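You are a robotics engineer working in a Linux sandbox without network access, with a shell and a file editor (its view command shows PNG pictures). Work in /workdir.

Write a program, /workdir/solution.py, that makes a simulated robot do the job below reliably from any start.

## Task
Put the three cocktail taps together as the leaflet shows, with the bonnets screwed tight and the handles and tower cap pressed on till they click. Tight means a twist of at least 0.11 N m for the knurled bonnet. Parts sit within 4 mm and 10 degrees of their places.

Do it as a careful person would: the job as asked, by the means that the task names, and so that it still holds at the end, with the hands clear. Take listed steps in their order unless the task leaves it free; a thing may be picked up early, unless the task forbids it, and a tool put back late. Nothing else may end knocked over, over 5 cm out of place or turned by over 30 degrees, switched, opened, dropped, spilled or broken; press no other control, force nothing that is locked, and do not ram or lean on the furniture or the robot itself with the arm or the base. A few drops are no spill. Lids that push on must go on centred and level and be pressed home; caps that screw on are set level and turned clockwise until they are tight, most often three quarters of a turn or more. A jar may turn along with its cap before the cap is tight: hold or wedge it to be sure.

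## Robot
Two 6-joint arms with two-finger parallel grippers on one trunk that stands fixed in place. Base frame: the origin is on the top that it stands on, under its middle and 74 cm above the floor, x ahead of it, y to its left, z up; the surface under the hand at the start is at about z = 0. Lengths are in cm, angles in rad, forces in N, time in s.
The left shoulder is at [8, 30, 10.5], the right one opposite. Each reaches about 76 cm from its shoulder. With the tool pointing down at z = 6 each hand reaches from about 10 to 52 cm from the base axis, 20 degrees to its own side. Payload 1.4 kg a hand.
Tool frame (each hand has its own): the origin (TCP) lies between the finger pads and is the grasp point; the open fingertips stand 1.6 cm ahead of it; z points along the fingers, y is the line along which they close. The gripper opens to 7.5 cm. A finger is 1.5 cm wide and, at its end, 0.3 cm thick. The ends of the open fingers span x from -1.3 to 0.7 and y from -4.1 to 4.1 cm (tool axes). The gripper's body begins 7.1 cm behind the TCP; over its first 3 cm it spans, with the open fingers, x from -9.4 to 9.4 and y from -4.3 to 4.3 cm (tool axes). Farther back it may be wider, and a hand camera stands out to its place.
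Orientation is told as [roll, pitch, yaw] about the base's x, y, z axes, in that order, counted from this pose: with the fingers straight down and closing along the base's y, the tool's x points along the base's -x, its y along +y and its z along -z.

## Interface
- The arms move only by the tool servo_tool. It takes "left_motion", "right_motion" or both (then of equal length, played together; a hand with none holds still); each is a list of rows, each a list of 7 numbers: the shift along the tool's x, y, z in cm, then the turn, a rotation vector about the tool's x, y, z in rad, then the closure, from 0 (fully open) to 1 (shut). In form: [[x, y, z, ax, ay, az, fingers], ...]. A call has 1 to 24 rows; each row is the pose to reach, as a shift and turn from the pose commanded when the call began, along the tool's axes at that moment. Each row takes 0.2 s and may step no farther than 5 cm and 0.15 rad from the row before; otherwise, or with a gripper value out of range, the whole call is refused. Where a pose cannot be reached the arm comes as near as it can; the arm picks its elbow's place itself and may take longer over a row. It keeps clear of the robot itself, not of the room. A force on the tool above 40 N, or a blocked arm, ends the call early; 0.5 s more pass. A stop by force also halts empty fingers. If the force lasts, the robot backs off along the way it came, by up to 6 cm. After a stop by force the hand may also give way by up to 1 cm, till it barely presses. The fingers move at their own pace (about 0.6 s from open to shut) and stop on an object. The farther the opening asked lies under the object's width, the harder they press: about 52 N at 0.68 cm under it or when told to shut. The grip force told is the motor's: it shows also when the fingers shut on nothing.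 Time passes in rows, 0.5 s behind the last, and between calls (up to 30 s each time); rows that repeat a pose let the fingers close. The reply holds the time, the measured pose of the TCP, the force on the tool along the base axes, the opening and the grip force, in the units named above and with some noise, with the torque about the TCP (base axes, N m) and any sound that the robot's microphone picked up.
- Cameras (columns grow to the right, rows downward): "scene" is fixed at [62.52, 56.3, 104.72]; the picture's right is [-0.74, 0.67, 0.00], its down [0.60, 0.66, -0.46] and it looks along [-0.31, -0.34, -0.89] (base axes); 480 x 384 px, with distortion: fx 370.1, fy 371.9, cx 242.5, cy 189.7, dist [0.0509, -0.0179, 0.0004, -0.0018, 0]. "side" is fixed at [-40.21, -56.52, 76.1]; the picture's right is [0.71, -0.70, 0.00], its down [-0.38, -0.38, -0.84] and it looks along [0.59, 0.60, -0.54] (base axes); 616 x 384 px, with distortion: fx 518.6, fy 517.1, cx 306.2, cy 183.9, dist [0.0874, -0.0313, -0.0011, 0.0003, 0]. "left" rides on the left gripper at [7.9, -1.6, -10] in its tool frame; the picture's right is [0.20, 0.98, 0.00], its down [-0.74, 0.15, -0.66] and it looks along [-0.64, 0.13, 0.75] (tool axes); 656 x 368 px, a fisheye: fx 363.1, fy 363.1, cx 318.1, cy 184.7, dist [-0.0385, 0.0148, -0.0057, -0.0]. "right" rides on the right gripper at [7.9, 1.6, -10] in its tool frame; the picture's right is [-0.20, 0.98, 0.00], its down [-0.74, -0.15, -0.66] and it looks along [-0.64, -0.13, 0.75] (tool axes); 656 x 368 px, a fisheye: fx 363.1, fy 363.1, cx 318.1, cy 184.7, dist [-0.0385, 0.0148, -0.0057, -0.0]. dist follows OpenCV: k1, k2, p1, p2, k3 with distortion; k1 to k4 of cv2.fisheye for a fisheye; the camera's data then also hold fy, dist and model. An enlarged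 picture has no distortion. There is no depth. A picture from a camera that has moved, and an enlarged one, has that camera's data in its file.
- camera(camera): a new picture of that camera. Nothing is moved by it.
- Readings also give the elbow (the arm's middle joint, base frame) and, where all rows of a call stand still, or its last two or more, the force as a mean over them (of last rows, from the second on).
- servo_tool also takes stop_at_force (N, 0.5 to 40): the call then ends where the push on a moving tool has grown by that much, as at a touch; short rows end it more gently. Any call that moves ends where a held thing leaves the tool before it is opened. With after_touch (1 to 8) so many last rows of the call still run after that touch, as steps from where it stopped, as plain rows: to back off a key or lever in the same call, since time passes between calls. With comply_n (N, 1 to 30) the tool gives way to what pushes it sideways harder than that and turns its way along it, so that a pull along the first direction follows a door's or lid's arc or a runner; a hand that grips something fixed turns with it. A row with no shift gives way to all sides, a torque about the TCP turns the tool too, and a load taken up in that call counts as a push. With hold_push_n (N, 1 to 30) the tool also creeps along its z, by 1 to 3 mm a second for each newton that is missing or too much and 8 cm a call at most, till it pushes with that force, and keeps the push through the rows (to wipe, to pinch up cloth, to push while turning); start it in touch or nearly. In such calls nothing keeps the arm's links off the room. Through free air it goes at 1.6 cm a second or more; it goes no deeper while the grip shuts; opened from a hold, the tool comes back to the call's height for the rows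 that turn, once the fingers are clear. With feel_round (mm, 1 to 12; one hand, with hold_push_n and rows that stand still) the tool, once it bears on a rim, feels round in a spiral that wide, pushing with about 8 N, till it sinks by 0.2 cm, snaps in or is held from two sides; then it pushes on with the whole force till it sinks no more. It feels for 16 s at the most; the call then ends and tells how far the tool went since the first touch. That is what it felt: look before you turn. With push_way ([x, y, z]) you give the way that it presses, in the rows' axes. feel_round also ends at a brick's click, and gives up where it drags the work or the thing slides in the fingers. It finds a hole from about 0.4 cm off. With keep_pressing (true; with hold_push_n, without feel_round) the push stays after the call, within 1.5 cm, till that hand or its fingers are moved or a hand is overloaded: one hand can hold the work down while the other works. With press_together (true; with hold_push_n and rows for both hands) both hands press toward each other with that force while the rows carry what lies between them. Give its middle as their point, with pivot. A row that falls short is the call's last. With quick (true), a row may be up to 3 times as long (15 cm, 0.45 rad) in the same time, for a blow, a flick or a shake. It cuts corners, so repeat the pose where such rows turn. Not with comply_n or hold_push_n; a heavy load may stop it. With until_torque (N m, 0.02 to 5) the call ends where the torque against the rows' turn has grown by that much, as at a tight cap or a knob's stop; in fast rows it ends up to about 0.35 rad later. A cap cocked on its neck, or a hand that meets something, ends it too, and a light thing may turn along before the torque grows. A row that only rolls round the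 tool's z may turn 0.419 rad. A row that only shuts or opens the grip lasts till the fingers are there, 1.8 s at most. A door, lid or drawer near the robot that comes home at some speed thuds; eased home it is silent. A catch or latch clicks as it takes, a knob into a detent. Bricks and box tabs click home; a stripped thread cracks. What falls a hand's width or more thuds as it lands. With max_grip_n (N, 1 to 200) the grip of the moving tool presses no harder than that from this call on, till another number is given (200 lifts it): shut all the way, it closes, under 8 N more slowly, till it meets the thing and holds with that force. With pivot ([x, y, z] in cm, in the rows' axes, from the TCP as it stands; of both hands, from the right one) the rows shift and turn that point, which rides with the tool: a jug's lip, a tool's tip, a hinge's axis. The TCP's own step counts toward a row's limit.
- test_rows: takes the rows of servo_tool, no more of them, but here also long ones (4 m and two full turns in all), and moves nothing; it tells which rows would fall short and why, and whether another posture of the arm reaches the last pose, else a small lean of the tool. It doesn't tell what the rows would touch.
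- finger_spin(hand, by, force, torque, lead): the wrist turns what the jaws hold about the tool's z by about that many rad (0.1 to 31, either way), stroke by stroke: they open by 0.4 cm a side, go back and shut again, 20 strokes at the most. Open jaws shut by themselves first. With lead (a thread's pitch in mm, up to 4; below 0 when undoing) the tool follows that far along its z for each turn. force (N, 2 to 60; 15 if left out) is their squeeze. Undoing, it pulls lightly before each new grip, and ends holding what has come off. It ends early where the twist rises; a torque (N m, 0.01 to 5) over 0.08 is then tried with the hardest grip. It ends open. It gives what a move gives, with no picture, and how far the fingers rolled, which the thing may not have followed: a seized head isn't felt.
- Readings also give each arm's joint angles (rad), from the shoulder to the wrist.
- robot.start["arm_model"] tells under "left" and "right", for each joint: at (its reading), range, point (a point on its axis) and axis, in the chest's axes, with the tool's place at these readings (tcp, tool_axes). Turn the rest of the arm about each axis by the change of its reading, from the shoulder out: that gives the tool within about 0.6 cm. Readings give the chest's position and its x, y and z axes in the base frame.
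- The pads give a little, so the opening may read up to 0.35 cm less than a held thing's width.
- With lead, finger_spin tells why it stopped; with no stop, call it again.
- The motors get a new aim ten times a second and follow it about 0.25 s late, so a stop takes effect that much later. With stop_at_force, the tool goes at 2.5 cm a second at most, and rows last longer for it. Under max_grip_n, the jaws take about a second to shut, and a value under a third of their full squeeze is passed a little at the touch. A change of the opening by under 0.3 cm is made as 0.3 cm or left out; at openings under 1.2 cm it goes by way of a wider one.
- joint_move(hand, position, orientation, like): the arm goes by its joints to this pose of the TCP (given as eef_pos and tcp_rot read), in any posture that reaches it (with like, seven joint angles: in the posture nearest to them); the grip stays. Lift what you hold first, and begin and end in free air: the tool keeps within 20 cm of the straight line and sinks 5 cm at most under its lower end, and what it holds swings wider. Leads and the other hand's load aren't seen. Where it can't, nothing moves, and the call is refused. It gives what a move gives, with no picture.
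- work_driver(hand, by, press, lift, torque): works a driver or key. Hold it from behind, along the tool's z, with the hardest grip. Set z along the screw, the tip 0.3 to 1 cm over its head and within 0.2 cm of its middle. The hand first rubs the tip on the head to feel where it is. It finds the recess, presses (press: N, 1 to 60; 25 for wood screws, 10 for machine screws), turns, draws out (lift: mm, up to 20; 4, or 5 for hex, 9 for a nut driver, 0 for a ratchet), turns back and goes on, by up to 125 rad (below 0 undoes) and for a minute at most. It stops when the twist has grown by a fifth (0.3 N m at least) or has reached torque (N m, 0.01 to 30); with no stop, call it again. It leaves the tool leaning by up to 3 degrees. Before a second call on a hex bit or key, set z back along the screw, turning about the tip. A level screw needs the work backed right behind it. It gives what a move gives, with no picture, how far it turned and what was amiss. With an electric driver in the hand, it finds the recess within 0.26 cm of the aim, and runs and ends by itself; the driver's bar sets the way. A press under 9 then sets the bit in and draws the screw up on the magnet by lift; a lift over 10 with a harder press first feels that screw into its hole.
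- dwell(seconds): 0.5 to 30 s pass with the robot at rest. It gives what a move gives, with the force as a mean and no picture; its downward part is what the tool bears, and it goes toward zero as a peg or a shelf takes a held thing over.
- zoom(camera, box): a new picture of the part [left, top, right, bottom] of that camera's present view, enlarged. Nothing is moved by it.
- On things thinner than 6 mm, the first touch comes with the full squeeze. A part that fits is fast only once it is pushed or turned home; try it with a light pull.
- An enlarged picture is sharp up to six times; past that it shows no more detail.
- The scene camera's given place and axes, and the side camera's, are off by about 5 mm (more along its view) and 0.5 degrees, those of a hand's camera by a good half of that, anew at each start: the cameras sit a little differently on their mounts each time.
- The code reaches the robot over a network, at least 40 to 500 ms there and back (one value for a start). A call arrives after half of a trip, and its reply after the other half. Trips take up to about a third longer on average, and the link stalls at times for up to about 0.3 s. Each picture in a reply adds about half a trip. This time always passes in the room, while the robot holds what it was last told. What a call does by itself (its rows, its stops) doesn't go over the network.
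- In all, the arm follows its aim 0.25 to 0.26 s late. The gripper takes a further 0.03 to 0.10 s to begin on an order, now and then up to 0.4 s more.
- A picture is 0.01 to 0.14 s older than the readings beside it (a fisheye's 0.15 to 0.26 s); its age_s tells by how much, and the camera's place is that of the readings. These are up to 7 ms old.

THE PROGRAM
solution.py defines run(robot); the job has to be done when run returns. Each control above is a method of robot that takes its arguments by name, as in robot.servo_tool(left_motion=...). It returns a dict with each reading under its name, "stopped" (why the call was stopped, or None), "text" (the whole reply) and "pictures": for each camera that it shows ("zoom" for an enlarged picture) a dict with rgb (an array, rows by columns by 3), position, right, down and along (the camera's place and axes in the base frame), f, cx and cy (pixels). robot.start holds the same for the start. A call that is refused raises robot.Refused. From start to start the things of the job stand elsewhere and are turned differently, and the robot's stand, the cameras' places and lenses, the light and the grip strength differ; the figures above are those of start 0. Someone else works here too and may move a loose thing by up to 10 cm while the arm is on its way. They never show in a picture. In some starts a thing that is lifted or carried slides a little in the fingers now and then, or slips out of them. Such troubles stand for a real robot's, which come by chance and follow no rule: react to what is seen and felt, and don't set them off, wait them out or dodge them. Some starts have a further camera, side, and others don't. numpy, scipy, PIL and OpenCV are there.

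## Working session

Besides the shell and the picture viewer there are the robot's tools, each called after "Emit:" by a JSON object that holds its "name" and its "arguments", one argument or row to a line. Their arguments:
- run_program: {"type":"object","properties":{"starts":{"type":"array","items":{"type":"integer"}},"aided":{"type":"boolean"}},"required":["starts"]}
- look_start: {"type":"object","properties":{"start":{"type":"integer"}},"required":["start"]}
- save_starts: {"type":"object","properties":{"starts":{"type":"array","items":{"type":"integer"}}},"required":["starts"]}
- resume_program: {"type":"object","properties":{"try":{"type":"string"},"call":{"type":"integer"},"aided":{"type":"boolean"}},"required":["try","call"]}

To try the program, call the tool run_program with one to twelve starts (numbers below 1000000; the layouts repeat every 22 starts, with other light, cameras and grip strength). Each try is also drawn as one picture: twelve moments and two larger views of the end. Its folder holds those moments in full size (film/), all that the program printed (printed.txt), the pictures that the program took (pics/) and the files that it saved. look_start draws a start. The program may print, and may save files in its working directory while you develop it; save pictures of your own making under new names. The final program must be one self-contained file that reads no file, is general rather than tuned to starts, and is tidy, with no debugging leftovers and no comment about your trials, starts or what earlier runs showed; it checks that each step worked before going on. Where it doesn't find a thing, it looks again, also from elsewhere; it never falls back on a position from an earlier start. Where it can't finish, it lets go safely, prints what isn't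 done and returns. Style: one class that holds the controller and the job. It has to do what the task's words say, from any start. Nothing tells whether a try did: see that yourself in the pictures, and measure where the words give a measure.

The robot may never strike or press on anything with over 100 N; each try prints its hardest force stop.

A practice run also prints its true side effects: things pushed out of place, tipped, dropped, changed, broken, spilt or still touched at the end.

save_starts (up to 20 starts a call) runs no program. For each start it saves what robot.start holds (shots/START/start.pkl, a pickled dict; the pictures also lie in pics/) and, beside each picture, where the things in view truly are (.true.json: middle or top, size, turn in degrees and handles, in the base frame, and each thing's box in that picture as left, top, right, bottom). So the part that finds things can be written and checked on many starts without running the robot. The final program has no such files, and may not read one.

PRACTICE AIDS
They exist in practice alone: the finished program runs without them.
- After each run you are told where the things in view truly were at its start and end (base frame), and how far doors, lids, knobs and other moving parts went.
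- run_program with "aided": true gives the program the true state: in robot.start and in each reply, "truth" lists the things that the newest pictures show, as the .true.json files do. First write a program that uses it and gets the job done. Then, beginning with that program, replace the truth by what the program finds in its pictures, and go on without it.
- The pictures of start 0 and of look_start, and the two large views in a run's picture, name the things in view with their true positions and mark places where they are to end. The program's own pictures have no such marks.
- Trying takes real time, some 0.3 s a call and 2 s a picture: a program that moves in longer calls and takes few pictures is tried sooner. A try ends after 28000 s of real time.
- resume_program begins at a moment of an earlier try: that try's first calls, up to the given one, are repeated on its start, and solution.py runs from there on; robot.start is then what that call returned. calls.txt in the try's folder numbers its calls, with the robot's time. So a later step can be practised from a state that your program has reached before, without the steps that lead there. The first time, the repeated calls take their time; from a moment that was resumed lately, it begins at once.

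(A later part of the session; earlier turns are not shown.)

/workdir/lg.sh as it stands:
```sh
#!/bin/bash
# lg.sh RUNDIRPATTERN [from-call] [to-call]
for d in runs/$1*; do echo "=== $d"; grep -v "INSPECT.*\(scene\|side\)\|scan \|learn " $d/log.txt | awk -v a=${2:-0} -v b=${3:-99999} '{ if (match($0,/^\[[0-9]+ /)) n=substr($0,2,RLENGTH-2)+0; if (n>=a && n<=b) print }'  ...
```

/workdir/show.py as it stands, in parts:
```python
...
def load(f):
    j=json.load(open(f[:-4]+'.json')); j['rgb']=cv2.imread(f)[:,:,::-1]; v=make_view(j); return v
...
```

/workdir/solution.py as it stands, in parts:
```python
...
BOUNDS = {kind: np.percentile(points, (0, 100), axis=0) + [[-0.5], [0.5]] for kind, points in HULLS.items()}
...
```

Emit:
{"name": "run_program", "arguments": {
  "starts": [0,1,2,4],
  "aided": true
}}

```text
start 0: the program ran to its end; ended at 280 s after 149 calls; force stops 0; side effects: none; picture: runs/030_start0/film.png
truly, at the start (base frame, cm): drip tray middle [20.8, 38.8, 1.1], turned -96.0 degrees; drip grate middle [36.8, 38.4, 1.6], turned -93.0 degrees; negroni badge middle [45.1, -16.4, 4.7], turned -86.0 degrees; valve lever middle [39.4, -9.7, 2.8], turned -86.0 degrees; nylon bush middle [10.6, 6.1, 0.5], turned -78.0 degrees; spritz badge middle [45.5, -23.3, 4.7], turned -86.0 degrees; valve lever middle [39.9, -16.7, 2.8], turned -86.0 degrees; nylon bush middle [11.7, -4.3, 0.5], turned -94.0 degrees; mojito badge middle [44.6, -9.4, 4.7], turned -86.0 degrees; valve lever middle [40.4, -23.7, 2.8], turned -86.0 degrees; nylon bush middle [13.5, -18.1, 0.5], turned -116.0 degrees; tower cap middle [47.0, 30.5, 1.5], turned -90.0 degrees; knurled bonnet middle [30.3, -15.0, 1.1], turned -70.0 degrees; tap handle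 middle [49.8, -9.0, 5.5], turned -86.0 degrees; knurled bonnet middle [15.4, -22.5, 1.1], turned -93.0 degrees; tap handle middle [50.3, -16.0, 5.5], turned -86.0 degrees
truly, at the end (base frame, cm): drip tray middle [27.4, 10.4, 1.7], turned 90.0 degrees; drip grate middle [27.5, 10.5, 2.6], turned -90.0 degrees; negroni badge middle [45.1, -16.4, 4.7], turned -86.0 degrees; valve lever middle [39.4, -9.7, 2.8], turned -86.0 degrees; nylon bush middle [10.6, 6.1, 0.5], turned -78.0 degrees; spritz badge middle [45.5, -23.3, 4.7], turned -86.0 degrees; valve lever middle [39.9, -16.7, 2.8], turned -86.0 degrees; nylon bush middle [11.7, -4.3, 0.5], turned -94.0 degrees; mojito badge middle [44.6, -9.4, 4.7], turned -86.0 degrees; valve lever middle [40.4, -23.7, 2.8], turned -86.0 degrees; nylon bush middle [13.5, -18.1, 0.5], turned -116.0 degrees; tower cap middle [39.3, 10.5, 20.6], turned -119.0 degrees; knurled bonnet middle [30.3, -15.0, 1.1], turned -70.0 degrees; tap handle middle [49.8, -9.0, 5.5], turned -86.0 degrees; tap handle middle [50.3, -16.0, 5.5], turned -86.0 degrees; knurled bonnet middle [32.0, -31.6, 1.1], turned -123.0 degrees
solution.py", line 1722, in route
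    t=time.time(); p=super().route(arm,a,b); L=norm(np.diff(p,axis=0)*LEVERS,axis=1).sum(); D=norm((b-a)*LEVERS)
                     ~~~~~~~~~~~~~^^^^^^^^^
  File "solution.py", line 818, in route
    if free(ends):
       ~~~~^^^^^^
  File "solution.py", line 808, in free
    q = spaced(path, 1.5)
  File "solution.py", line 123, in spaced
    return np.vstack([np.linspace(a, b, 1 + int(norm((b - a) * LEVERS) / step), endpoint=False)
                                            ~~~^^^^^^^^^^^^^^^^^^^^^^^^^^^^^^^
ValueError: cannot convert float NaN to integer

calls 149 real 266

start 1: the program ran to its end; ended at 110 s after 68 calls; force stops 0; side effects: none; picture: runs/030_start1/film.png
truly, at the start (base frame, cm): drip tray middle [25.0, 42.5, 1.1], turned -92.0 degrees; drip grate middle [43.2, 40.5, 1.6], turned -103.0 degrees; negroni badge middle [37.9, -17.5, 4.7], turned -88.0 degrees; valve lever middle [32.5, -10.7, 2.8], turned -88.0 degrees; nylon bush middle [13.6, 2.5, 0.5], turned -62.0 degrees; spritz badge middle [38.2, -24.5, 4.7], turned -88.0 degrees; valve lever middle [32.8, -17.7, 2.8], turned -88.0 degrees; nylon bush middle [21.4, -7.7, 0.5], turned -73.0 degrees; mojito badge middle [37.7, -10.5, 4.7], turned -88.0 degrees; valve lever middle [33.0, -24.7, 2.8], turned -88.0 degrees; nylon bush middle [25.6, -16.0, 0.5], turned -88.0 degrees; tower cap middle [49.5, 19.2, 1.5], turned -125.0 degrees; knurled bonnet middle [16.0, -5.1, 1.1], turned -55.0 degrees; tap handle middle [42.9, -10.4, 5.5], turned -88.0 degrees; knurled bonnet middle [15.4, -21.6, 1.1], turned -109.0 degrees; tap handle middle [43.1, -17.4, 5.5], turned -88.0 degrees
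truly, at the end (base frame, cm): drip tray middle [36.1, 45.3, 1.9], turned -103.0 degrees; drip grate middle [43.3, 40.5, 1.6], turned -103.0 degrees; negroni badge middle [37.9, -17.5, 4.7], turned -88.0 degrees; valve lever middle [32.5, -10.7, 2.8], turned -88.0 degrees; nylon bush middle [13.6, 2.5, 0.5], turned -62.0 degrees; spritz badge middle [38.2, -24.5, 4.7], turned -88.0 degrees; valve lever middle [32.8, -17.7, 2.8], turned -88.0 degrees; nylon bush middle [21.4, -7.7, 0.5], turned -73.0 degrees; mojito badge middle [37.7, -10.5, 4.7], turned -88.0 degrees; valve lever middle [33.0, -24.7, 2.8], turned -88.0 degrees; nylon bush middle [25.6, -16.0, 0.5], turned -88.0 degrees; tower cap middle [49.5, 19.2, 1.5], turned -125.0 degrees; knurled bonnet middle [16.0, -5.1, 1.1], turned -55.0 degrees; tap handle middle [42.9, -10.4, 5.5], turned -88.0 degrees; knurled bonnet middle [15.4, -21.6, 1.1], turned -109.0 degrees; tap handle middle [43.1, -17.4, 5.5], turned -88.0 degrees
n.py", line 1385, in put
    self.travel(arm, self.joints_for(arm, shift(z=part.lift) @ pose))
    ~~~~~~~~~~~^^^^^^^^^^^^^^^^^^^^^^^^^^^^^^^^^^^^^^^^^^^^^^^^^^^^^^
  File "solution.py", line 870, in travel
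    self.swing(arm, self.route(arm, self.joints(arm), goal))
    ~~~~~~~~~~^^^^^^^^^^^^^^^^^^^^^^^^^^^^^^^^^^^^^^^^^^^^^^
  File "solution.py", line 883, in swing
    raise Setback("the %s arm stopped on its way: %s" % (arm.name, stop))
<run_path>.Setback: the left arm stopped on its way: stopped in row 7 (left hand): the held thing left the tool; the commanded pose is now the measured one

calls 68 real 119

start 2: the program ran to its end; ended at 351 s after 174 calls; force stops 0; side effects: none; picture: runs/030_start2/film.png
truly, at the start (base frame, cm): drip tray middle [21.2, 13.6, 1.1], turned -124.0 degrees; drip grate middle [38.3, 21.1, 1.6], turned -93.0 degrees; negroni badge middle [44.9, -36.9, 4.7], turned -90.0 degrees; valve lever middle [39.7, -29.9, 2.8], turned -90.0 degrees; nylon bush middle [25.0, -28.4, 0.5], turned -82.0 degrees; spritz badge middle [44.8, -43.9, 4.7], turned -90.0 degrees; valve lever middle [39.7, -36.9, 2.8], turned -90.0 degrees; nylon bush middle [18.2, -28.8, 0.5], turned -85.0 degrees; mojito badge middle [44.9, -29.9, 4.7], turned -90.0 degrees; valve lever middle [39.6, -43.9, 2.8], turned -90.0 degrees; nylon bush middle [34.0, -49.8, 0.5], turned -83.0 degrees; tower cap middle [48.3, 13.6, 1.5], turned -68.0 degrees; knurled bonnet middle [29.6, -27.4, 1.1], turned -70.0 degrees; tap handle middle [50.1, -29.9, 5.5], turned -90.0 degrees; knurled bonnet middle [16.2, -41.3, 1.1], turned -92.0 degrees; tap handle middle [50.1, -36.9, 5.5], turned -90.0 degrees
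truly, at the end (base frame, cm): drip tray middle [27.4, -9.6, 1.7], turned -90.0 degrees; drip grate middle [27.6, -9.6, 2.6], turned -90.0 degrees; negroni badge middle [44.9, -36.9, 4.7], turned -90.0 degrees; valve lever middle [39.7, -29.9, 2.8], turned -90.0 degrees; nylon bush middle [25.0, -28.4, 0.5], turned -82.0 degrees; spritz badge middle [44.8, -43.9, 4.7], turned -90.0 degrees; valve lever middle [39.7, -36.9, 2.8], turned -90.0 degrees; nylon bush middle [18.2, -28.8, 0.5], turned -85.0 degrees; mojito badge middle [44.9, -29.9, 4.7], turned -90.0 degrees; valve lever middle [39.6, -43.9, 2.8], turned -90.0 degrees; nylon bush middle [34.0, -49.8, 0.5], turned -83.0 degrees; tower cap middle [52.1, 6.6, 1.5], turned -68.0 degrees; knurled bonnet middle [29.6, -27.4, 1.1], turned -70.0 degrees; tap handle middle [50.1, -29.9, 5.5], turned -90.0 degrees; knurled bonnet middle [16.2, -41.3, 1.1], turned -92.0 degrees; tap handle middle [50.1, -36.9, 5.5], turned -90.0 degrees
n.py", line 1385, in put
    self.travel(arm, self.joints_for(arm, shift(z=part.lift) @ pose))
    ~~~~~~~~~~~^^^^^^^^^^^^^^^^^^^^^^^^^^^^^^^^^^^^^^^^^^^^^^^^^^^^^^
  File "solution.py", line 870, in travel
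    self.swing(arm, self.route(arm, self.joints(arm), goal))
    ~~~~~~~~~~^^^^^^^^^^^^^^^^^^^^^^^^^^^^^^^^^^^^^^^^^^^^^^
  File "solution.py", line 883, in swing
    raise Setback("the %s arm stopped on its way: %s" % (arm.name, stop))
<run_path>.Setback: the left arm stopped on its way: stopped in row 5 (left hand): the held thing left the tool; the commanded pose is now the measured one

calls 174 real 292

start 4: the program ran to its end; ended at 506 s after 240 calls; force stops 0; side effects: none; picture: runs/030_start4/film.png
truly, at the start (base frame, cm): drip tray middle [23.4, 39.0, 1.1], turned -94.0 degrees; drip grate middle [38.4, 44.4, 1.6], turned -82.0 degrees; negroni badge middle [39.2, -20.4, 4.7], turned -93.0 degrees; valve lever middle [34.4, -13.1, 2.8], turned -93.0 degrees; nylon bush middle [25.0, -6.1, 0.5], turned -103.0 degrees; spritz badge middle [38.8, -27.4, 4.7], turned -93.0 degrees; valve lever middle [34.0, -20.1, 2.8], turned -93.0 degrees; nylon bush middle [26.0, -19.4, 0.5], turned -118.0 degrees; mojito badge middle [39.6, -13.4, 4.7], turned -93.0 degrees; valve lever middle [33.6, -27.1, 2.8], turned -93.0 degrees; nylon bush middle [25.6, -29.6, 0.5], turned -116.0 degrees; tower cap middle [48.9, 32.9, 1.5], turned -88.0 degrees; knurled bonnet middle [10.8, -2.1, 1.1], turned -101.0 degrees; tap handle middle [44.8, -13.7, 5.5], turned -93.0 degrees; knurled bonnet middle [20.5, -12.1, 1.1], turned -110.0 degrees; tap handle middle [44.4, -20.7, 5.5], turned -93.0 degrees
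truly, at the end (base frame, cm): drip tray middle [27.4, 10.5, 1.7], turned 90.0 degrees; drip grate middle [27.4, 10.4, 2.6], turned -89.0 degrees; negroni badge middle [39.2, -20.4, 4.7], turned -93.0 degrees; valve lever middle [34.4, -13.1, 2.8], turned -93.0 degrees; nylon bush middle [20.1, -7.5, 0.5], turned -111.0 degrees; spritz badge middle [38.8, -27.4, 4.7], turned -93.0 degrees; valve lever middle [34.0, -20.1, 2.8], turned -93.0 degrees; nylon bush middle [26.0, -19.4, 0.5], turned -118.0 degrees; mojito badge middle [39.6, -13.4, 4.7], turned -93.0 degrees; valve lever middle [33.6, -27.1, 2.8], turned -93.0 degrees; nylon bush middle [25.6, -29.6, 0.5], turned -116.0 degrees; tower cap middle [39.3, 10.5, 20.6], turned -127.0 degrees; knurled bonnet middle [10.8, -2.1, 1.1], turned -101.0 degrees; tap handle middle [44.8, -13.7, 5.5], turned -93.0 degrees; knurled bonnet middle [20.5, -12.1, 1.1], turned -110.0 degrees; tap handle middle [44.4, -20.7, 5.5], turned -93.0 degrees
solution.py", line 1722, in route
    t=time.time(); p=super().route(arm,a,b); L=norm(np.diff(p,axis=0)*LEVERS,axis=1).sum(); D=norm((b-a)*LEVERS)
                     ~~~~~~~~~~~~~^^^^^^^^^
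  File "solution.py", line 818, in route
    if free(ends):
       ~~~~^^^^^^
  File "solution.py", line 808, in free
    q = spaced(path, 1.5)
  File "solution.py", line 123, in spaced
    return np.vstack([np.linspace(a, b, 1 + int(norm((b - a) * LEVERS) / step), endpoint=False)
                                            ~~~^^^^^^^^^^^^^^^^^^^^^^^^^^^^^^^
ValueError: cannot convert float NaN to integer

calls 240 real 467
```

```bash
cd /workdir; W=170 ./lg.sh 030_start0 55; W=170 ./lg.sh 030_start1 55; W=170 ./lg.sh 030_start2 140
```

```text
=== runs/030_start0
[55 80s] checkpoint ready 86
[55 80s] STEP tray [-12.1 0. 0.6]
[55 80s] fetch tray left tilt 10.0 w 0.35 [1. 0. 0.]
[59 90s] INSPECT tray left sure match 0.79 paint 0.0 share 0.79 n 204 at [-18.84 28.54 -0.12] -6.04
[63 97s] approach off mm [-0. 0.2 -0.9] deg [0.1 -0.2 -0. ] F [2.5, 0.3, 2.4] T [0.0, 0.09, 0.05] w 2.51 0.0
[65 100s] lifted off mm [0. 0. 0.] deg [0. -0. -0.] F [-0.6, 0.5, -4.3] T [0.04, -0.08, 0.03] w 0.28 52.2
[65 100s] detour left 70 143 60 5.6
[68 116s] sight_place match 0.84 96 moved mm [-0.1 -0.7 0.3] deg [-0.1 0. 0.2]
[71 121s] approach off mm [0.2 -0.3 0.1] deg [0.1 0.2 0.2] F [-0.2, -0.9, -0.5] T [0.02, 0.11, -0.04] w 0.28 52.0
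[72 122s] > {'stop_at_force': 8} ['stopped in row 5 (left hand): FORCE']
[72 122s] low off mm [-0.2 0.5 1.5] deg [-0. -0.2 0.1] F [-1.0, 0.4, 2.0] T [0.03, -0.01, -0.02] w 0.28 51.9
[72 122s] true [23.6, 10.5, 2.4] [1.3, 3.5] 90.0 0
[72 122s] release off mm [-0.2 0.5 -1. ] deg [-0. -0.2 0.1] F [-1.0, 0.4, 2.0] T [0.03, -0.01, -0.02] w 0.28 51.9
[72 122s] true [23.6, 10.5, 2.4] [1.3, 3.5] 90.0 0
[77 130s] sight_place match 0.84 198 moved mm [-1.1 -0.6 0.2] deg [0.1 -0.1 -0.1]
[78 130s] sight_long match 0.85 262 moved mm [8.8 0.9 4.2] deg [0.1 5.8 0. ]
[78 130s] SEEN tray [-15.07 0.09 1.02] up [5.82 -0.06] yaw -179.98 true [24.3, 10.5, 2.2] [0.6, 3.8] 90.0 7
[78 130s] nudge [-3.27 0.11 -0. ]
[78 130s] prod left [-20.55 -0.29 2.89] z [0.36 -0.38 -0.85]
[81 139s] sight_place match 0.8 260 moved mm [-1.6 -0.7 0.2] deg [0.1 -0.2 0.2]
[83 144s] approach off mm [-1. -0.8 -1.1] deg [0.1 -0.1 -0.1] F [-0.3, 0.5, 0.7] T [0.05, 0.02, -0.01] w 0.0 38.6
[87 152s] nudged [3.26 0. -0.33] 0.0
[90 159s] sight_place match 0.82 279 moved mm [1.8 0.3 -0.6] deg [0.2 0.2 0.4]
[91 159s] sight_long match 0.85 265 moved mm [-1.1 -1. -0.3] deg [0.1 -0.3 0.1]
[91 159s] SEEN tray [-11.92 -0. 0.57] up [-0.25 -0.11] yaw -179.89 true [27.4, 10.4, 1.7] [0.6, 2.8] 90.0 0
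[91 159s] checkpoint done tray 153
[91 159s] STEP grate [-12.1 0. 1. ]
[91 159s] fetch grate left tilt 40.0 w 1.05 [0. 1. 0.]
[92 162s] detour left 52 93 34 0.7
[94 168s] INSPECT grate left sure match 0.82 paint 0.71 share 0.89 n 845 at [-2.83 28.06 -0.02] 177.63
[97 173s] approach off mm [0.2 0. 0.4] deg [-0.3 0.1 -0.1] F [0.3, -0.9, 0.6] T [0.03, 0.0, 0.06] w 3.29 0.1
[99 177s] lifted off mm [0. 0. 0.] deg [0. 0. 0.] F [0.6, -0.3, -3.2] T [-0.06, 0.0, 0.02] w 1.03 51.6
[99 177s] detour left 68 120 67 9.3
[102 197s] sight_place match 0.75 216 moved mm [2.8 1.8 -1.2] deg [0.2 -0.6 0.7]
[105 201s] approach off mm [-0.3 -0.2 -0.7] deg [0.1 0.2 -0.1] F [-0.2, -0.4, 1.3] T [-0.05, 0.03, 0.0] w 1.03 51.9
[106 202s] > {'stop_at_force': 8} ['stopped in row 3 (left hand): FORCE']
[106 202s] low off mm [0.4 -0. 3.1] deg [0.2 -0.4 0.2] F [0.1, 0.4, -1.0] T [-0.05, 0.02, -0.02] w 1.03 52.2
[106 202s] true [27.6, 6.5, 4.5] [2.8, 6.2] -89.0 1
[106 202s] release off mm [0.4 -0. 0.6] deg [0.2 -0.4 0.2] F [0.1, 0.4, -1.0] T [-0.05, 0.02, -0.02] w 1.03 52.2
[106 202s] true [27.6, 6.5, 4.5] [2.8, 6.2] -89.0 1
[111 211s] sight_place match 0.8 525 moved mm [-0.6 -1.9 0.4] deg [-0.1 -0.1 0. ]
[112 211s] sight_long match 0.74 1176 moved mm [0.9 5. 9.5] deg [-5.3 1.1 0.3]
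[112 211s] SEEN grate [-11.85 -3.64 1.95] up [1.12 5.32] yaw -179.64 true [27.5, 7.0, 3.6] [1.0, 6.3] -89.0 5
[112 211s] nudge [0.02 -3.94 -0.03]
[112 211s] prod left [-11.48 -16.1 5.2 ] z [0.5 0.15 -0.85]
[115 219s] sight_place match 0.78 424 moved mm [-0.4 -0.9 0.3] deg [0.1 0.1 0.1]
[117 224s] approach off mm [1. -0.3 2.6] deg [-0.4 -0.2 0. ] F [-1.1, 0.0, 0.9] T [0.01, 0.04, 0.03] w 0.0 35.2
[121 232s] nudged [-0.03 3.92 -0.37] 0.0
[124 237s] sight_place match 0.8 635 moved mm [1.7 -0.6 -0.8] deg [-0. -0.2 0.1]
[125 237s] sight_long match 0.73 1196 moved mm [-0.6 -3.3 1.6] deg [0.3 -0.1 0.3]
[125 237s] SEEN grate [-11.94 -0.04 1.16] up [-0.1 -0.29] yaw -179.34 true [27.5, 10.5, 2.6] [1.0, 4.2] -90.0 0
[125 237s] checkpoint done grate 228
[125 237s] STEP cap [0. 0. 19.]
[125 237s] fetch cap left tilt 25.0 w 5.4 [0. 0. 0.]
[127 246s] INSPECT cap left sure match 0.77 paint 0.75 share 1.0 n 292 at [7.47 20.27 0.03] -0.0
[130 251s] approach off mm [-0.5 0.4 -0.3] deg [0. 0. 0.1] F [-0.6, 0.0, 1.4] T [0.04, 0.06, 0.01] w 7.5 0.1
[132 255s] lifted off mm [0. 0. 0.] deg [-0. -0. -0.] F [-0.1, 0.2, -2.4] T [0.03, -0.04, -0.03] w 5.29 51.8
[134 258s] measure_grip match 0.78 315 moved mm [0.3 0.4 2. ] deg [0.8 0.1 0.2]
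[136 261s] sight_place match 0.75 233 moved mm [-0.4 0.7 -0.1] deg [0.1 -0.3 0.3]
[137 261s] cross_view match 0.67 21 moved mm [-0.2 0.1 0.1] deg [-0. -0. -0.]
[138 261s] cross_view match 0.75 137 moved mm [1.4 -0.5 -0.5] deg [-0. 0. 0.]
[138 261s] CROSS cap left hand [0.01 0.02 21.59] both [0.13 -0.03 21.51] z [0.35 -0.22] true [39.2, 10.6, 21.9] [20.4, 23.4] -120.0 1
[140 264s] approach off mm [-0.1 -0.5 0.4] deg [-0.3 -0.2 -0. ] F [-2.5, 1.0, -2.8] T [0.03, 0.02, -0.05] w 5.29 51.6
[141 266s] > {'stop_at_force': 10} ['stopped in row 5 (left hand): FORCE']
[141 266s] low off mm [-1.7 -0.5 13.1] deg [-0.4 -0.4 -0.1] F [-3.6, 2.3, -2.1] T [0.04, 0.01, -0.03] w 5.29 52.4
[141 266s] true [39.0, 10.5, 21.5] [20.0, 23.0] -120.0 1
[143 273s] low off mm [1.3 -0.2 3.6] deg [-0.5 -0.8 0.5] F [1.2, -1.5, 8.0] T [0.07, 0.08, 0.0] w 5.29 51.8
[143 273s] true [39.3, 10.5, 20.6] [19.1, 22.1] -119.0 1
[144 273s] measure_grip match 0.75 248 moved mm [-1.2 0.5 0.8] deg [0.2 0.5 -0. ]
[144 273s] release off mm [0.2 0.2 1.5] deg [-0.3 -0.3 0.4] F [1.2, -1.5, 8.0] T [0.07, 0.08, 0.0] w 5.29 51.8
[144 273s] true [39.3, 10.5, 20.6] [19.1, 22.1] -119.0 1
[147 277s] sight_place match 0.72 195 moved mm [0.1 -0.1 -0.3] deg [0.2 -0. -0.1]
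[148 277s] sight_on_tower match 0.78 255 moved mm [0.5 -0.2 2.3] deg [0.4 0.7 -0. ]
[148 277s] SEEN cap True [0.04 -0.02 19.24] [0.2 0.8 -30. ] tilt 0.76 true [39.3, 10.5, 20.6] [19.1, 22.0] -119.0 0
[148 277s] prod left [-0.53 0.01 21.74] z [-0.3 0.5 -0.81]
[149 280s] pressed true [39.3, 10.5, 20.6] [19.1, 22.0] -119.0 0
[149 280s] Traceback (most recent call last):
 File "solution.py", line 1743, in run
 try: experiment(d)
 ~~~~~~~~~~^^^
 File "solution.py", line 1761, in experiment
 d.say('STEP',kind,goal[:3,3]); d.mount(kind,goal); d.checkpoint('done '+kind)
 ~~~~~~~^^^^^^^^^^^
 File "solution.py", line 1627, in mount
 self.press_home(thing)
 ~~~~~~~~~~~~~~~^^^^^^^
 File "solution.py", line 1705, in press_home
 try: super().press_home(thing)
 ~~~~~~~~~~~~~~~~~~^^^^^^^
 File "solution.py", line 1433, in press_home
 pose = self.reach_for(arm, thing, prod.begin, 0)
 File "solution.py", line 1720, in reach_for
 return super().reach_for(arm,thing,pose,opening)
 ~~~~~~~~~~~~~~~~~^^^^^^^^^^^^^^^^^^^^^^^^
 File "solution.py", line 1241, in reach_for
 self.travel(arm, self.joints_for(arm, shift(z=2) @ pose @ shift(z=-3)))
 ~~~~~~~~~~~^^^^^^^^^^^^^^^^^^^^^^^^^^^^^^^^^^^^^^^^^^^^^^^^^^^^^^^^^^^^
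 File "solution.py", line 870, in travel
 self.swing(arm, self.route(arm, self.joints(arm), goal))
 ~~~~~~~~~~^^^^^^^^^^^^^^^^^^^^^^^^^^^^^
 File "solution.py", line 1722, in route
 t=time.time(); p=super().route(arm,a,b); L=norm(np.diff(p,axis=0)*LEVERS,axis=1).sum(); D=norm((b-a)*LEVERS)
 ~~~~~~~~~~~~~^^^^^^^^^
 File "solution.py", line 818, in route
 if free(ends):
 ~~~~^^^^^^
 File "solution.py", line 808, in free
 q = spaced(path, 1.5)
 File "solution.py", line 123, in spaced
 return np.vstack([np.linspace(a, b, 1 + int(norm((b - a) * LEVERS) / step), endpoint=False)
 ~~~^^^^^^^^^^^^^^^^^^^^^^^^^^^^^^^
ValueError: cannot convert float NaN to integer

=== runs/030_start1
[55 73s] > {} ['head pan, tilt: [0.134, 0.981]']
[57 79s] > {} ['head pan, tilt: [0.134, 0.981]']
[58 79s] checkpoint ready 90
[58 79s] STEP tray [-12.1 0. 0.6]
[58 79s] fetch tray left tilt 10.0 w 0.35 [1. 0. 0.]
[59 85s] > {} ['head pan, tilt: [0.134, 0.981]']
[60 86s] > {} ['head pan, tilt: [0.134, 0.981]']
[61 90s] > {} ['head pan, tilt: [0.134, 0.981]']
[62 90s] INSPECT tray left sure match 0.85 paint 0.0 share 0.79 n 201 at [-14.6 32.45 -0.16] -2.04
[63 93s] > {} ['head pan, tilt: [0.134, 0.981]']
[64 94s] > {} ['head pan, tilt: [0.134, 0.981]']
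[65 96s] > {} ['head pan, tilt: [0.134, 0.981]']
[65 96s] approach off mm [-0.4 -0.2 0.8] deg [0. 0. -0.1] F [0.2, 0.6, 1.7] T [0.02, 0.01, -0.03] w 2.53 0.0
[66 97s] > {'max_grip_n': 200} ['head pan, tilt: [0.134, 0.981]']
[67 99s] > {} ['head pan, tilt: [0.134, 0.981]']
[67 99s] lifted off mm [0. 0. 0.] deg [-0. 0. -0.] F [-0.3, -1.1, -2.4] T [-0.01, -0.11, 0.01] w 0.27 59.2
[67 99s] detour left 70 140 62 9.0
[68 110s] > {} ['head pan, tilt: [0.134, 0.981]', 'stopped in row 7 (left hand): the held thing left the tool; the commanded pose is now the measured one']
[68 110s] Traceback (most recent call last):
 File "solution.py", line 1743, in run
 try: experiment(d)
 ~~~~~~~~~~^^^
 File "solution.py", line 1761, in experiment
 d.say('STEP',kind,goal[:3,3]); d.mount(kind,goal); d.checkpoint('done '+kind)
 ~~~~~~~^^^^^^^^^^^
 File "solution.py", line 1613, in mount
 self.put(move.arm, move.place)
 ~~~~~~~~^^^^^^^^^^^^^^^^^^^^^^
 File "solution.py", line 1385, in put
 self.travel(arm, self.joints_for(arm, shift(z=part.lift) @ pose))
 ~~~~~~~~~~~^^^^^^^^^^^^^^^^^^^^^^^^^^^^^^^^^^^^^^^^^^^^^^^^^^^^^^
 File "solution.py", line 870, in travel
 self.swing(arm, self.route(arm, self.joints(arm), goal))
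 ~~~~~~~~~~^^^^^^^^^^^^^^^^^^^^^^^^^^^^^^^^^^^^^^^^^^^^^^
 File "solution.py", line 883, in swing
 raise Setback("the %s arm stopped on its way: %s" % (arm.name, stop))
<run_path>.Setback: the left arm stopped on its way: stopped in row 7 (left hand): the held thing left the tool; the commanded pose is now the measured one

=== runs/030_start2
[142 281s] approach off mm [0.3 -0.2 0.2] deg [0.2 -0.1 0.1] F [1.1, -0.5, 1.3] T [0.13, 0.05, 0.0] w 1.03 57.2
[143 282s] > {'stop_at_force': 8} ['stopped in row 4 (left hand): FORCE']
[143 282s] low off mm [0.6 0.4 3.6] deg [0.1 -0.2 0. ] F [0.6, -0.4, 1.3] T [0.05, 0.08, 0.0] w 1.03 56.5
[143 282s] true [27.4, -5.6, 4.4] [2.8, 6.1] -90.0 0
[143 282s] release off mm [0.6 0.4 1.1] deg [0.1 -0.2 0. ] F [0.6, -0.4, 1.3] T [0.05, 0.08, 0.0] w 1.03 56.5
[143 282s] true [27.4, -5.6, 4.4] [2.8, 6.1] -90.0 0
[148 290s] sight_place match 0.82 480 moved mm [0.8 -0.8 -0.6] deg [0. 0.2 0.2]
[149 290s] sight_long match 0.79 1167 moved mm [3.1 -6.8 10.9] deg [5.2 -0.1 -0.5]
[149 290s] SEEN grate [-11.87 3.4 2.1 ] up [-0.12 -5.15] yaw -0.27 true [27.5, -6.3, 3.6] [1.0, 6.3] -90.0 5
[149 290s] nudge [-0.28 -3.75 0.06]
[149 290s] prod right [-11.59 15.88 5.31] z [0.5 -0.15 -0.85]
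[154 308s] sight_place match 0.8 407 moved mm [-2.2 -1.5 -3.5] deg [-0.4 0. 0. ]
[157 314s] approach off mm [-0.6 -1.1 -1. ] deg [-0.2 -0.1 0.2] F [1.2, 3.8, 0.5] T [0.02, 0.03, 0.0] w 0.0 41.6
[161 322s] nudged [-0.02 -3.74 -0.34] 0.0
[164 328s] sight_place match 0.84 519 moved mm [0.2 -0.4 -1. ] deg [0. -0.1 0.1]
[165 328s] sight_long match 0.81 1117 moved mm [0.2 2.6 -0.5] deg [0.5 1.7 0.5]
[165 328s] SEEN grate [-11.92 -0.06 0.95] up [1.74 -0.45] yaw 0.2 true [27.6, -9.6, 2.6] [1.0, 4.2] -90.0 0
[165 328s] checkpoint done grate 277
[165 328s] STEP cap [0. 0. 19.]
[165 328s] fetch cap left tilt 40.0 w 5.4 [0. 0. 0.]
[168 339s] INSPECT cap left sure match 0.77 paint 0.5 share 1.0 n 278 at [8.77 23.62 -0. ] -20.0
[171 345s] approach off mm [-0.3 0.4 -1. ] deg [-0.1 -0.1 -0. ] F [-0.4, -0.9, 1.0] T [0.05, 0.02, -0.03] w 7.48 0.1
[173 349s] lifted off mm [0. 0. 0.] deg [0. 0. -0.] F [0.9, -0.8, -2.1] T [0.0, -0.04, -0.01] w 5.25 56.9
[174 351s] > {} ['stopped in row 5 (left hand): the held thing left the tool; the commanded pose is now the measured one']
[174 351s] Traceback (most recent call last):
 File "solution.py", line 1743, in run
 try: experiment(d)
 ~~~~~~~~~~^^^
 File "solution.py", line 1761, in experiment
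 d.say('STEP',kind,goal[:3,3]); d.mount(kind,goal); d.checkpoint('done '+kind)
 ~~~~~~~^^^^^^^^^^^
 File "solution.py", line 1613, in mount
 self.put(move.arm, move.place)
 ~~~~~~~~^^^^^^^^^^^^^^^^^^^^^^
 File "solution.py", line 1385, in put
 self.travel(arm, self.joints_for(arm, shift(z=part.lift) @ pose))
 ~~~~~~~~~~~^^^^^^^^^^^^^^^^^^^^^^^^^^^^^^^^^^^^^^^^^^^^^^^^^^^^^^
 File "solution.py", line 870, in travel
 self.swing(arm, self.route(arm, self.joints(arm), goal))
 ~~~~~~~~~~^^^^^^^^^^^^^^^^^^^^^^^^^^^^^^^^^^^^^^^^^^^^^^
 File "solution.py", line 883, in swing
 raise Setback("the %s arm stopped on its way: %s" % (arm.name, stop))
<run_path>.Setback: the left arm stopped on its way: stopped in row 5 (left hand): the held thing left the tool; the commanded pose is now the measured one
```

```bash
cd /workdir && W=170 ./lg.sh 030_start4 120 | grep -v "^ \|Traceback"
```

```text
=== runs/030_start4
[121 250s] sight_place match 0.71 297 moved mm [1.1 -1.2 0.9] deg [-0. 0.2 0.5]
[124 256s] approach off mm [-0.1 -0.8 -0.5] deg [-0.1 -0.1 -0.2] F [0.5, -2.6, 0.4] T [0.06, -0.04, 0.0] w 0.0 36.3
[128 265s] nudged [3.62 0.05 -0.37] 0.0
[131 272s] sight_place match 0.84 378 moved mm [1.7 0.2 -0.8] deg [-0.1 0.4 0.1]
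[132 272s] sight_long match 0.86 275 moved mm [-2.1 -0.4 0.4] deg [0.6 -0.4 -0.3]
[132 272s] SEEN tray [-12.02 0.11 0.64] up [-0.43 -0.64] yaw -179.53 true [27.4, 10.6, 1.7] [0.6, 2.8] 90.0 0
[132 272s] checkpoint done tray 253
[132 272s] STEP grate [-12.1 0. 1. ]
[132 272s] fetch grate left tilt 40.0 w 1.05 [0. 1. 0.]
[135 280s] INSPECT grate left sure match 0.82 paint 0.81 share 0.81 n 739 at [-1.26 34.26 0.01] -171.63
[139 288s] approach off mm [-0.4 -0.1 -0.6] deg [-0. -0.1 0.2] F [0.7, 0.4, 0.2] T [0.02, 0.03, 0.0] w 3.2 0.0
[141 292s] lifted off mm [0. 0. 0.] deg [-0. 0. 0.] F [0.4, -1.0, -2.3] T [-0.06, -0.02, 0.02] w 1.02 52.7
[141 292s] detour left 73 119 62 11.0
[144 313s] sight_place match 0.76 216 moved mm [6.9 2.2 -1.2] deg [-0.1 -1.3 0.6]
[150 322s] approach off mm [0.9 -0.3 1.4] deg [0.1 -0.5 -0.1] F [0.3, -0.3, 1.0] T [0.06, -0.13, -0.06] w 1.02 52.8
[151 324s] > {'stop_at_force': 8} ['stopped in row 4 (left hand): FORCE']
[151 324s] low off mm [2.3 0.5 6.1] deg [0.2 -1. 0.2] F [-0.7, 1.8, -0.2] T [-0.06, -0.06, 0.04] w 1.02 52.8
[151 324s] true [27.9, 6.8, 4.5] [2.8, 6.1] -89.0 1
[151 324s] release off mm [2.3 0.5 3.6] deg [0.2 -1. 0.2] F [-0.7, 1.8, -0.2] T [-0.06, -0.06, 0.04] w 1.02 52.8
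[151 324s] true [27.9, 6.8, 4.5] [2.8, 6.1] -89.0 1
[156 332s] sight_place match 0.81 522 moved mm [1.1 -0.6 -0.6] deg [-0.4 0.2 0.1]
[157 332s] sight_long match 0.78 1262 moved mm [5.4 1.3 18.3] deg [0.2 -0.2 0.7]
[157 332s] SEEN grate [-11.45 -3.76 2.83] up [-0.25 -0.18] yaw -178.82 true [27.9, 6.8, 4.4] [2.8, 6.0] -89.0 0
[157 332s] nudge [0.5 0.01 -0.09]
[157 332s] prod right [-8.81 -14.78 5.07] z [-0.13 0.48 -0.87]
[161 345s] sight_place match 0.82 845 moved mm [0.3 -1. -0. ] deg [-0.2 -0.1 -0.1]
[163 350s] approach off mm [0.3 0. -1.2] deg [0. 0.2 0.1] F [-1.5, -1.2, 0.9] T [-0.05, 0.02, 0.04] w 0.0 38.6
[167 357s] nudged [-0.18 -0. -0. ] -2.37
[170 362s] sight_place match 0.79 546 moved mm [3. 0.9 0.4] deg [0.2 -0.2 0. ]
[171 362s] sight_long match 0.79 1265 moved mm [-1.3 0.6 18.3] deg [-0. -0.2 0.7]
[171 362s] SEEN grate [-11.76 -3.7 2.83] up [-0.19 0.01] yaw 179.49 true [27.6, 6.8, 4.4] [2.8, 6.0] -90.0 0
[171 362s] nudge [0.3 -0. 0.12]
[171 362s] prod left [-8.91 7.37 5.11] z [0.41 -0.42 -0.81]
[175 376s] sight_place match 0.79 639 moved mm [-1.4 0. -0.4] deg [-0. 0.1 -0.1]
[180 385s] approach off mm [-0.6 0.4 -0.9] deg [0.3 -0.1 -0.3] F [1.7, 0.1, 0.3] T [0.06, 0.03, 0.04] w 0.0 36.8
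[184 392s] nudged [-0.14 0. -0. ] 1.81
[188 401s] sight_place match 0.81 510 moved mm [1. -1.1 -0.9] deg [-0.3 0.2 -0. ]
[189 401s] sight_long match 0.79 1209 moved mm [1.2 -0.2 10.8] deg [-5.1 -0.3 -1.2]
[189 401s] SEEN grate [-11.78 -3.85 2.09] up [-0.21 5.08] yaw -179.92 true [27.6, 6.8, 3.7] [1.0, 6.3] -90.0 5
[189 401s] nudge [0.24 -4.25 0.05]
[189 401s] prod left [-11.54 -16.33 5.28] z [0.5 0.15 -0.85]
[192 412s] sight_place match 0.81 414 moved mm [0.7 0. -0.8] deg [0.2 0.5 -0.2]
[194 417s] approach off mm [0.4 -0.2 2.1] deg [0.1 -0. -0.1] F [0.2, 0.6, 1.5] T [0.05, 0.0, 0.01] w 0.0 36.4
[198 426s] nudged [-0. 4.24 -0.38] 0.0
[201 434s] sight_place match 0.8 596 moved mm [0.8 -1. -0.7] deg [-0.2 0.3 0.1]
[202 434s] sight_long match 0.76 1166 moved mm [1.4 -3.7 0.9] deg [-0.1 -1.3 -0.1]
[202 434s] SEEN grate [-11.61 0.01 1.09] up [-1.33 0.15] yaw 179.97 true [27.6, 10.5, 2.6] [1.0, 4.2] -90.0 0
[202 434s] nudge [0.44 -0.1 0.06]
[202 434s] prod left [-8.98 10.62 3.37] z [0.14 -0.56 -0.81]
[206 446s] sight_place match 0.79 718 moved mm [-0.1 1.2 -0.9] deg [0.2 0.2 0.2]
[208 452s] approach off mm [-0.6 -1. -1. ] deg [-0.1 0.3 -0. ] F [-0.9, 0.5, 1.1] T [0.03, -0.03, 0.01] w 0.0 36.3
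[212 458s] nudged [-0.16 0. -0. ] 2.0
[215 465s] sight_place match 0.84 633 moved mm [1.7 0. -0.5] deg [-0.1 0.3 0.1]
[216 465s] sight_long match 0.75 1144 moved mm [-3.2 -1.1 0. ] deg [-0.1 0.9 -1.2]
[216 465s] SEEN grate [-12.11 -0.1 1. ] up [0.93 0.1 ] yaw -179.23 true [27.4, 10.4, 2.6] [1.0, 4.2] -89.0 0
[216 465s] checkpoint done grate 426
[216 465s] STEP cap [0. 0. 19.]
[216 465s] fetch cap left tilt 25.0 w 5.4 [0. 0. 0.]
[218 472s] INSPECT cap left sure match 0.81 paint 0.82 share 1.0 n 289 at [9.46 22.76 -0.03] -0.0
[221 479s] approach off mm [0.1 0.1 1. ] deg [-0.1 0.1 -0.2] F [-1.3, -0.7, 0.8] T [-0.03, 0.0, 0.01] w 7.49 0.1
[223 482s] lifted off mm [0. 0. 0.] deg [-0. 0. 0.] F [-0.1, 0.8, -2.4] T [0.0, 0.0, 0.02] w 5.28 52.7
[225 486s] measure_grip match 0.77 316 moved mm [-0.2 0.3 0.3] deg [0.8 -0.3 0.2]
[227 489s] sight_place match 0.77 246 moved mm [1. 2.5 -0.9] deg [-0.1 0. 0.4]
[228 489s] cross_view match 0.79 79 moved mm [0.5 -0.5 -0.8] deg [0. -0. -0.]
[228 489s] CROSS cap left hand [-0.14 -0.29 21.94] both [-0.07 -0.33 21.88] z [0.31 -0.28] true [39.1, 10.3, 22.3] [20.8, 23.7] -128.0 0
[233 496s] approach off mm [-0.6 0.3 0.3] deg [-0.1 -0.1 0.3] F [-2.1, 1.6, -2.7] T [0.0, -0.01, -0.02] w 5.28 52.9
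[234 499s] low off mm [1.2 -0.7 4.4] deg [-0.5 -0.6 -0. ] F [-1.9, 1.7, 4.1] T [0.11, 0.06, -0.01] w 5.28 52.8
[234 499s] true [39.3, 10.5, 20.6] [19.1, 22.1] -127.0 1
[235 499s] measure_grip match 0.76 246 moved mm [-0.8 0.6 0.6] deg [0.1 0.3 -0. ]
[235 499s] release off mm [0.4 -0.2 2. ] deg [-0.4 -0.3 -0.1] F [-1.9, 1.7, 4.1] T [0.11, 0.06, -0.01] w 5.28 52.8
[235 499s] true [39.3, 10.5, 20.6] [19.1, 22.1] -127.0 1
[238 503s] sight_place match 0.78 208 moved mm [-0.2 -0.4 0.2] deg [0. -0.2 -0.1]
[239 503s] sight_on_tower match 0.78 268 moved mm [0.9 -0.5 2. ] deg [-0.6 0.5 -0. ]
[239 503s] SEEN cap True [0.08 -0.06 19.2 ] [-0.8 0.2 -40. ] tilt 0.78 true [39.3, 10.5, 20.6] [19.1, 22.0] -127.0 0
[239 503s] prod left [-0.53 0.01 21.74] z [-0.3 0.5 -0.81]
[240 506s] pressed true [39.3, 10.5, 20.6] [19.1, 22.0] -127.0 0
ValueError: cannot convert float NaN to integer
```

```bash
cd /workdir && cat > q1.py <<'E'
import pickle,sys,numpy as np
np.set_printoptions(suppress=True,precision=2,linewidth=200)
for r,a,b in (('030_start1',66,68),('030_start2',172,174)):
    L=pickle.load(open(f'runs/{r}/log.pkl','rb'))['log']
    for n,name,kw,rep in L:
        if a<=n<=b:
            m=kw.get('left_motion'); print(n,name,len(m),rep['t'],rep['left_eef_pos'],rep['left_tcp_rot'],rep['left_width'],rep['left_gripper_force'],[k for k in rep if 'left' not in k and 'right' not in k])
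    print(rep['text'])
    print([ (t['name'],t['centre'],t['foot_top_z'],t['tilt']) for t in rep.get('truth',[]) if 'tray' in t['name'] or 'cap' in t['name']])
E
python3 q1.py; cat dev.py | head -60; python3 - <<'E'
exec(open('/workdir/solution.py').read())
print(BOUNDS)
E
```

```text
66 servo_tool 3 97.0 [29.37, 41.8, 2.05] [0.065, -0.159, 1.534] 0.27 59.0 ['stopped', 'text', 't', 'chest position', 'chest axes', 'head pan, tilt', 'truth']
67 servo_tool 7 99.0 [29.58, 42.0, 4.83] [0.062, -0.161, 1.539] 0.27 59.2 ['stopped', 'text', 't', 'chest position', 'chest axes', 'head pan, tilt', 'truth']
68 servo_tool 24 110.4 [44.43, 39.49, 12.73] [-0.243, -0.44, 1.113] 0.0 41.6 ['stopped', 'text', 't', 'chest position', 'chest axes', 'head pan, tilt', 'truth']
t: 110.4
left_eef_pos: [44.43, 39.49, 12.73]
left_tcp_rot: [-0.243, -0.44, 1.113]
left_wrist_force: [-0.5, 0.1, -0.5]
left_ft_torque: [-0.01, 0.0, 0.01]
left_width: 0.0
left_gripper_force: 41.6
left_joint angles: [-0.253, 0.155, 0.0, 1.688, 0.826, 1.728, 0.768]
left_elbow: [11.89, 31.49, 36.6]
right_eef_pos: [23.68, -36.61, 24.14]
right_tcp_rot: [0.003, -0.579, -0.359]
right_wrist_force: [0.3, 0.8, 0.1]
right_ft_torque: [0.01, -0.01, 0.05]
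right_width: 7.5
right_gripper_force: 0.1
right_joint angles: [-0.361, -0.55, 0.0, 1.787, 1.325, 1.566, -0.002]
right_elbow: [-5.01, -25.81, 33.01]
left joints allow a turn about the tool's z of: [2.967, -1.222]
chest position: [-0.0, -0.0, 10.49]
chest axes: [[1.0, 0.0, 0.0], [0.0, 1.0, 0.0], [0.0, 0.0, 1.0]]
head pan, tilt: [0.134, 0.981]
stopped in row 7 (left hand): the held thing left the tool; the commanded pose is now the measured one
[('drip tray', [36.1, 45.3, 1.9], [0.0, 3.9], 11), ('tower cap', [49.5, 19.2, 1.5], [0.0, 2.9], 0)]
172 servo_tool 3 346.7 [47.51, 13.68, 2.62] [-0.054, -0.74, -0.312] 5.25 57.0 ['stopped', 'text', 't', 'chest position', 'chest axes', 'truth']
173 servo_tool 8 349.0 [47.24, 13.69, 5.39] [-0.052, -0.731, -0.314] 5.25 56.9 ['stopped', 'text', 't', 'chest position', 'chest axes', 'truth']
174 servo_tool 15 350.9 [49.27, 5.73, 14.04] [-0.028, -0.824, -0.489] 0.0 43.9 ['stopped', 'text', 't', 'chest position', 'chest axes', 'truth']
t: 350.9
left_eef_pos: [49.27, 5.73, 14.04]
left_tcp_rot: [-0.028, -0.824, -0.489]
left_wrist_force: [-0.2, -0.3, -0.5]
left_ft_torque: [-0.03, -0.02, 0.01]
left_width: 0.0
left_gripper_force: 43.9
left_joint angles: [0.504, 0.302, 0.0, 1.593, 0.422, 1.553, 0.01]
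left_elbow: [14.61, 25.2, 35.69]
right_eef_pos: [23.91, -36.59, 24.3]
right_tcp_rot: [-0.002, -0.585, -0.353]
right_wrist_force: [1.1, 1.6, 1.1]
right_ft_torque: [0.0, 0.0, -0.01]
right_width: 7.5
right_gripper_force: 0.0
right_joint angles: [-0.351, -0.545, 0.0, 1.782, 1.319, 1.574, 0.002]
right_elbow: [-4.99, -25.99, 33.08]
left joints allow a turn about the tool's z of: [2.094, -2.094]
chest position: [0.01, 0.0, 10.49]
chest axes: [[1.0, 0.0, 0.0], [0.0, 1.0, 0.0], [0.0, 0.0, 1.0]]
stopped in row 5 (left hand): the held thing left the tool; the commanded pose is now the measured one
[('drip tray', [27.4, -9.6, 1.7], [0.6, 2.8], 0), ('tower cap', [52.1, 6.6, 1.5], [0.0, 2.9], 0)]
import json,re,pickle,glob,sys,time
import numpy as np, cv2
np.set_printoptions(suppress=True,precision=3,linewidth=190)
def params(): return json.load(open('/workdir/params.json'))
def subst(src,par,nd=3): return re.sub(r'\$(\w+)',lambda m:repr(round(float(par[m.group(1)]),nd)),src)
def source(f): return open('/workdir/src/'+f).read()
exec(source('a_geom.py')+source('b_vision.py'))
def shapes(par=None):
    g=dict(globals()); exec(subst(source('c_shapes.py'),par or params(),6),g); return g
exec(subst(source('c_shapes.py'),params()))
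from tile import tile
def draw(s,M,view,im=None,k=1,col=(0,255,0),gamma=.7,spacing=5):
    if im is None: im=cv2.resize((255*(np.clip(view.rgb[:,:,::-1],0,255)/255)**gamma).astype(np.uint8),None,fx=k,fy=k,interpolation=cv2.INTER_CUBIC)
    for p in outline(s,M,view,spacing)[2]: cv2.circle(im,tuple(np.round(((p+.5)*k-.5)*16).astype(int)),14,col,-1,cv2.LINE_AA,4)
    return im
def pinhole(p,f=None,size=None):
    """remap a start picture to a pinhole one"""
    H,W=p['rgb'].shape[:2]; f=f or p['f']; w,h=size or (W,H); K=np.array([[p['f'],0,p['cx']],[0,p.get('fy',p['f']),p['cy']],[0,0,1]]); N=np.array([[f,0,w/2],[0,f,h/2],[0,0,1]])
    if p.get('model')=='fisheye': m=cv2.fisheye.initUndistortRectifyMap(K,np.array(p['dist']),np.eye(3),N,(w,h),cv2.CV_32FC1)
    else: m=cv2.initUndistortRectifyMap(K,np.array(p.get('dist',[0.]*5)),np.eye(3),N,(w,h),cv2.CV_32FC1)
    return dict(p,rgb=cv2.remap(np.ascontiguousarray(p['rgb']),*m,cv2.INTER_CUBIC,borderMode=cv2.BORDER_REPLICATE),f=f,cx=w/2,cy=h/2)
def refine(groups,free,sched=(3,3,2,2,1.5,1.5,1,1,.8,.8),pw=20,save=True):
    """groups: Records with M, items=[(maker(g)->shape, view)], spread, pivot(optional)"""
    par=params(); n=len(free)
    for G in groups: G.M0=G.M.copy(); G.pivot=getattr(G,'pivot',np.eye(4))
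    for sg in sched:
        g0=shapes(par); gs=[shapes({**par,f:par[f]+1e-4}) for f in free]
        A=np.zeros((n,n)); b=np.zeros(n); keep=[]
        for G in groups:
            rows=[]
            for mk,v in G.items:
                s=mk(g0); P,Q,uv,nr=outline(s,G.M,v,5); N=inv(v.pose)@G.M; eye=inv(N)[:3,3]; step=5*norm(eye)/v.f
                if not len(P): continue
                P0=edges(s,eye,step)[0]; idx=np.array([np.argmin(np.abs(P0-p).sum(1)) for p in P])
                g=v.f/Q[:,2:]*np.c_[nr,-(nr*Q[:,:2]).sum(1)/Q[:,2]]@N[:3,:3]; Jp=np.zeros((len(P),n))
                for j,gg in enumerate(gs):
                    P1=edges(mk(gg),eye,step)[0]
                    if P1.shape==P0.shape: Jp[:,j]=((P1-P0)[idx]*g).sum(1)/1e-4
                Jp[np.abs(Jp)>2e3]=0; g=g@G.pivot[:3,:3]
                off,w=edge_peaks(v,uv,nr,int(3*sg+2)); a=w*np.exp(-.5*(off/sg)**2); tot=a.sum(1)
                rows.append(np.c_[g,np.cross(apply(inv(G.pivot),P),g),tot/(tot+.15),(a*off).sum(1)/(tot+1e-9),Jp])
            r=np.vstack(rows); Jm,W,tgt,Jp=r[:,:6],r[:,6],r[:,7],r[:,8:]; G.match=W.mean()
            pr=np.diag(np.square(2/np.array(G.spread))); sofar=untwist(inv(G.M0@G.pivot)@G.M@G.pivot)
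            Hm=inv(Jm.T@(Jm*W[:,None])+pr); B=Jm.T@(Jp*W[:,None]); gm=Jm.T@(W*tgt)*1.3-pr@sofar
            A+=Jp.T@(Jp*W[:,None])-B.T@Hm@B; b+=Jp.T@(W*tgt)*1.3-B.T@Hm@gm; keep.append((Hm,B,gm))
        x=np.linalg.solve(A+pw*np.eye(n),b)
        for f,d in zip(free,x): par[f]=round(par[f]+float(d),4)
        for G,(Hm,B,gm) in zip(groups,keep): G.M=G.M@G.pivot@twist(Hm@(gm-B@x))@inv(G.pivot)
    print({k:round(par[k],3) for k in free}); print(np.round([G.match for G in groups],2))
    if save: json.dump(par,open('/workdir/params.json','w'))
    return shapes(par)
def setp(**kw):
    p=params(); p.update(kw); json.dump(p,open('/workdir/params.json','w'))
def base_of(h): return shift(6,30*SIDE[h])
def grid(r,step,dims=2):
    a=np.arange(-r,r+1e-6,step); return np.array([(x,y,0) for x in a for y in a])
def coarse(s,M,v,r=3,step=.4,yaws=(0,),depths=(0,)):
    """shift across the view"""
    best=(-9,M); d=apply(M,(0,0,0))-v.pose[:3,3]; d/=norm(d); u=np.cross(d,v.pose[:3,0]); u/=norm(u); off=grid(r,step)@np.array([u,np.cross(d,u),d])
    for a in yaws:
{'leaflet': array([[ -0.5 , -21.5 ,  -0.2 ],
       [ 15.35,  21.5 ,  26.5 ]]), 'tower': array([[-17.72, -14.03,  -0.46],
       [  4.11,  14.03,  20.5 ]]), 'rack': array([[ -8. , -11. ,  -0.5],
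       [  8. ,  11. ,   1.9]]), 'tray': array([[ -5.  , -12.5 ,  -0.35],
       [  5.  ,  12.5 ,   2.7 ]]), 'grate': array([[ -4.55, -12.02,  -0.5 ],
       [  4.55,  12.02,   3.65]]), 'red': array([[-0.81, -2.99, -0.5 ],
       [ 0.81,  2.99,  6.89]]), 'orange': array([[-0.81, -2.99, -0.5 ],
       [ 0.81,  2.99,  6.89]]), 'green': array([[-0.81, -2.99, -0.5 ],
       [ 0.81,  2.99,  6.89]]), 'cap': array([[-3.09, -3.2 , -0.5 ],
       [ 3.2 ,  3.2 ,  2.46]]), 'lever': array([[-0.83, -1.15, -0.5 ],
       [ 1.15,  1.15,  5.1 ]]), 'bush': array([[-1.28, -1.45, -0.5 ],
       [ 1.17,  1.45,  1.5 ]]), 'bonnet': array([[-1.76, -1.95, -0.5 ],
       [ 1.76,  1.95,  2.7 ]]), 'handle': array([[-1.13, -1.68, -0.5 ],
       [ 1.24,  1.68,  8.47]]), 'stocked rack': array([[ -8.  , -11.  ,  -0.5 ],
       [  8.  ,  11.  ,   9.87]])}
```

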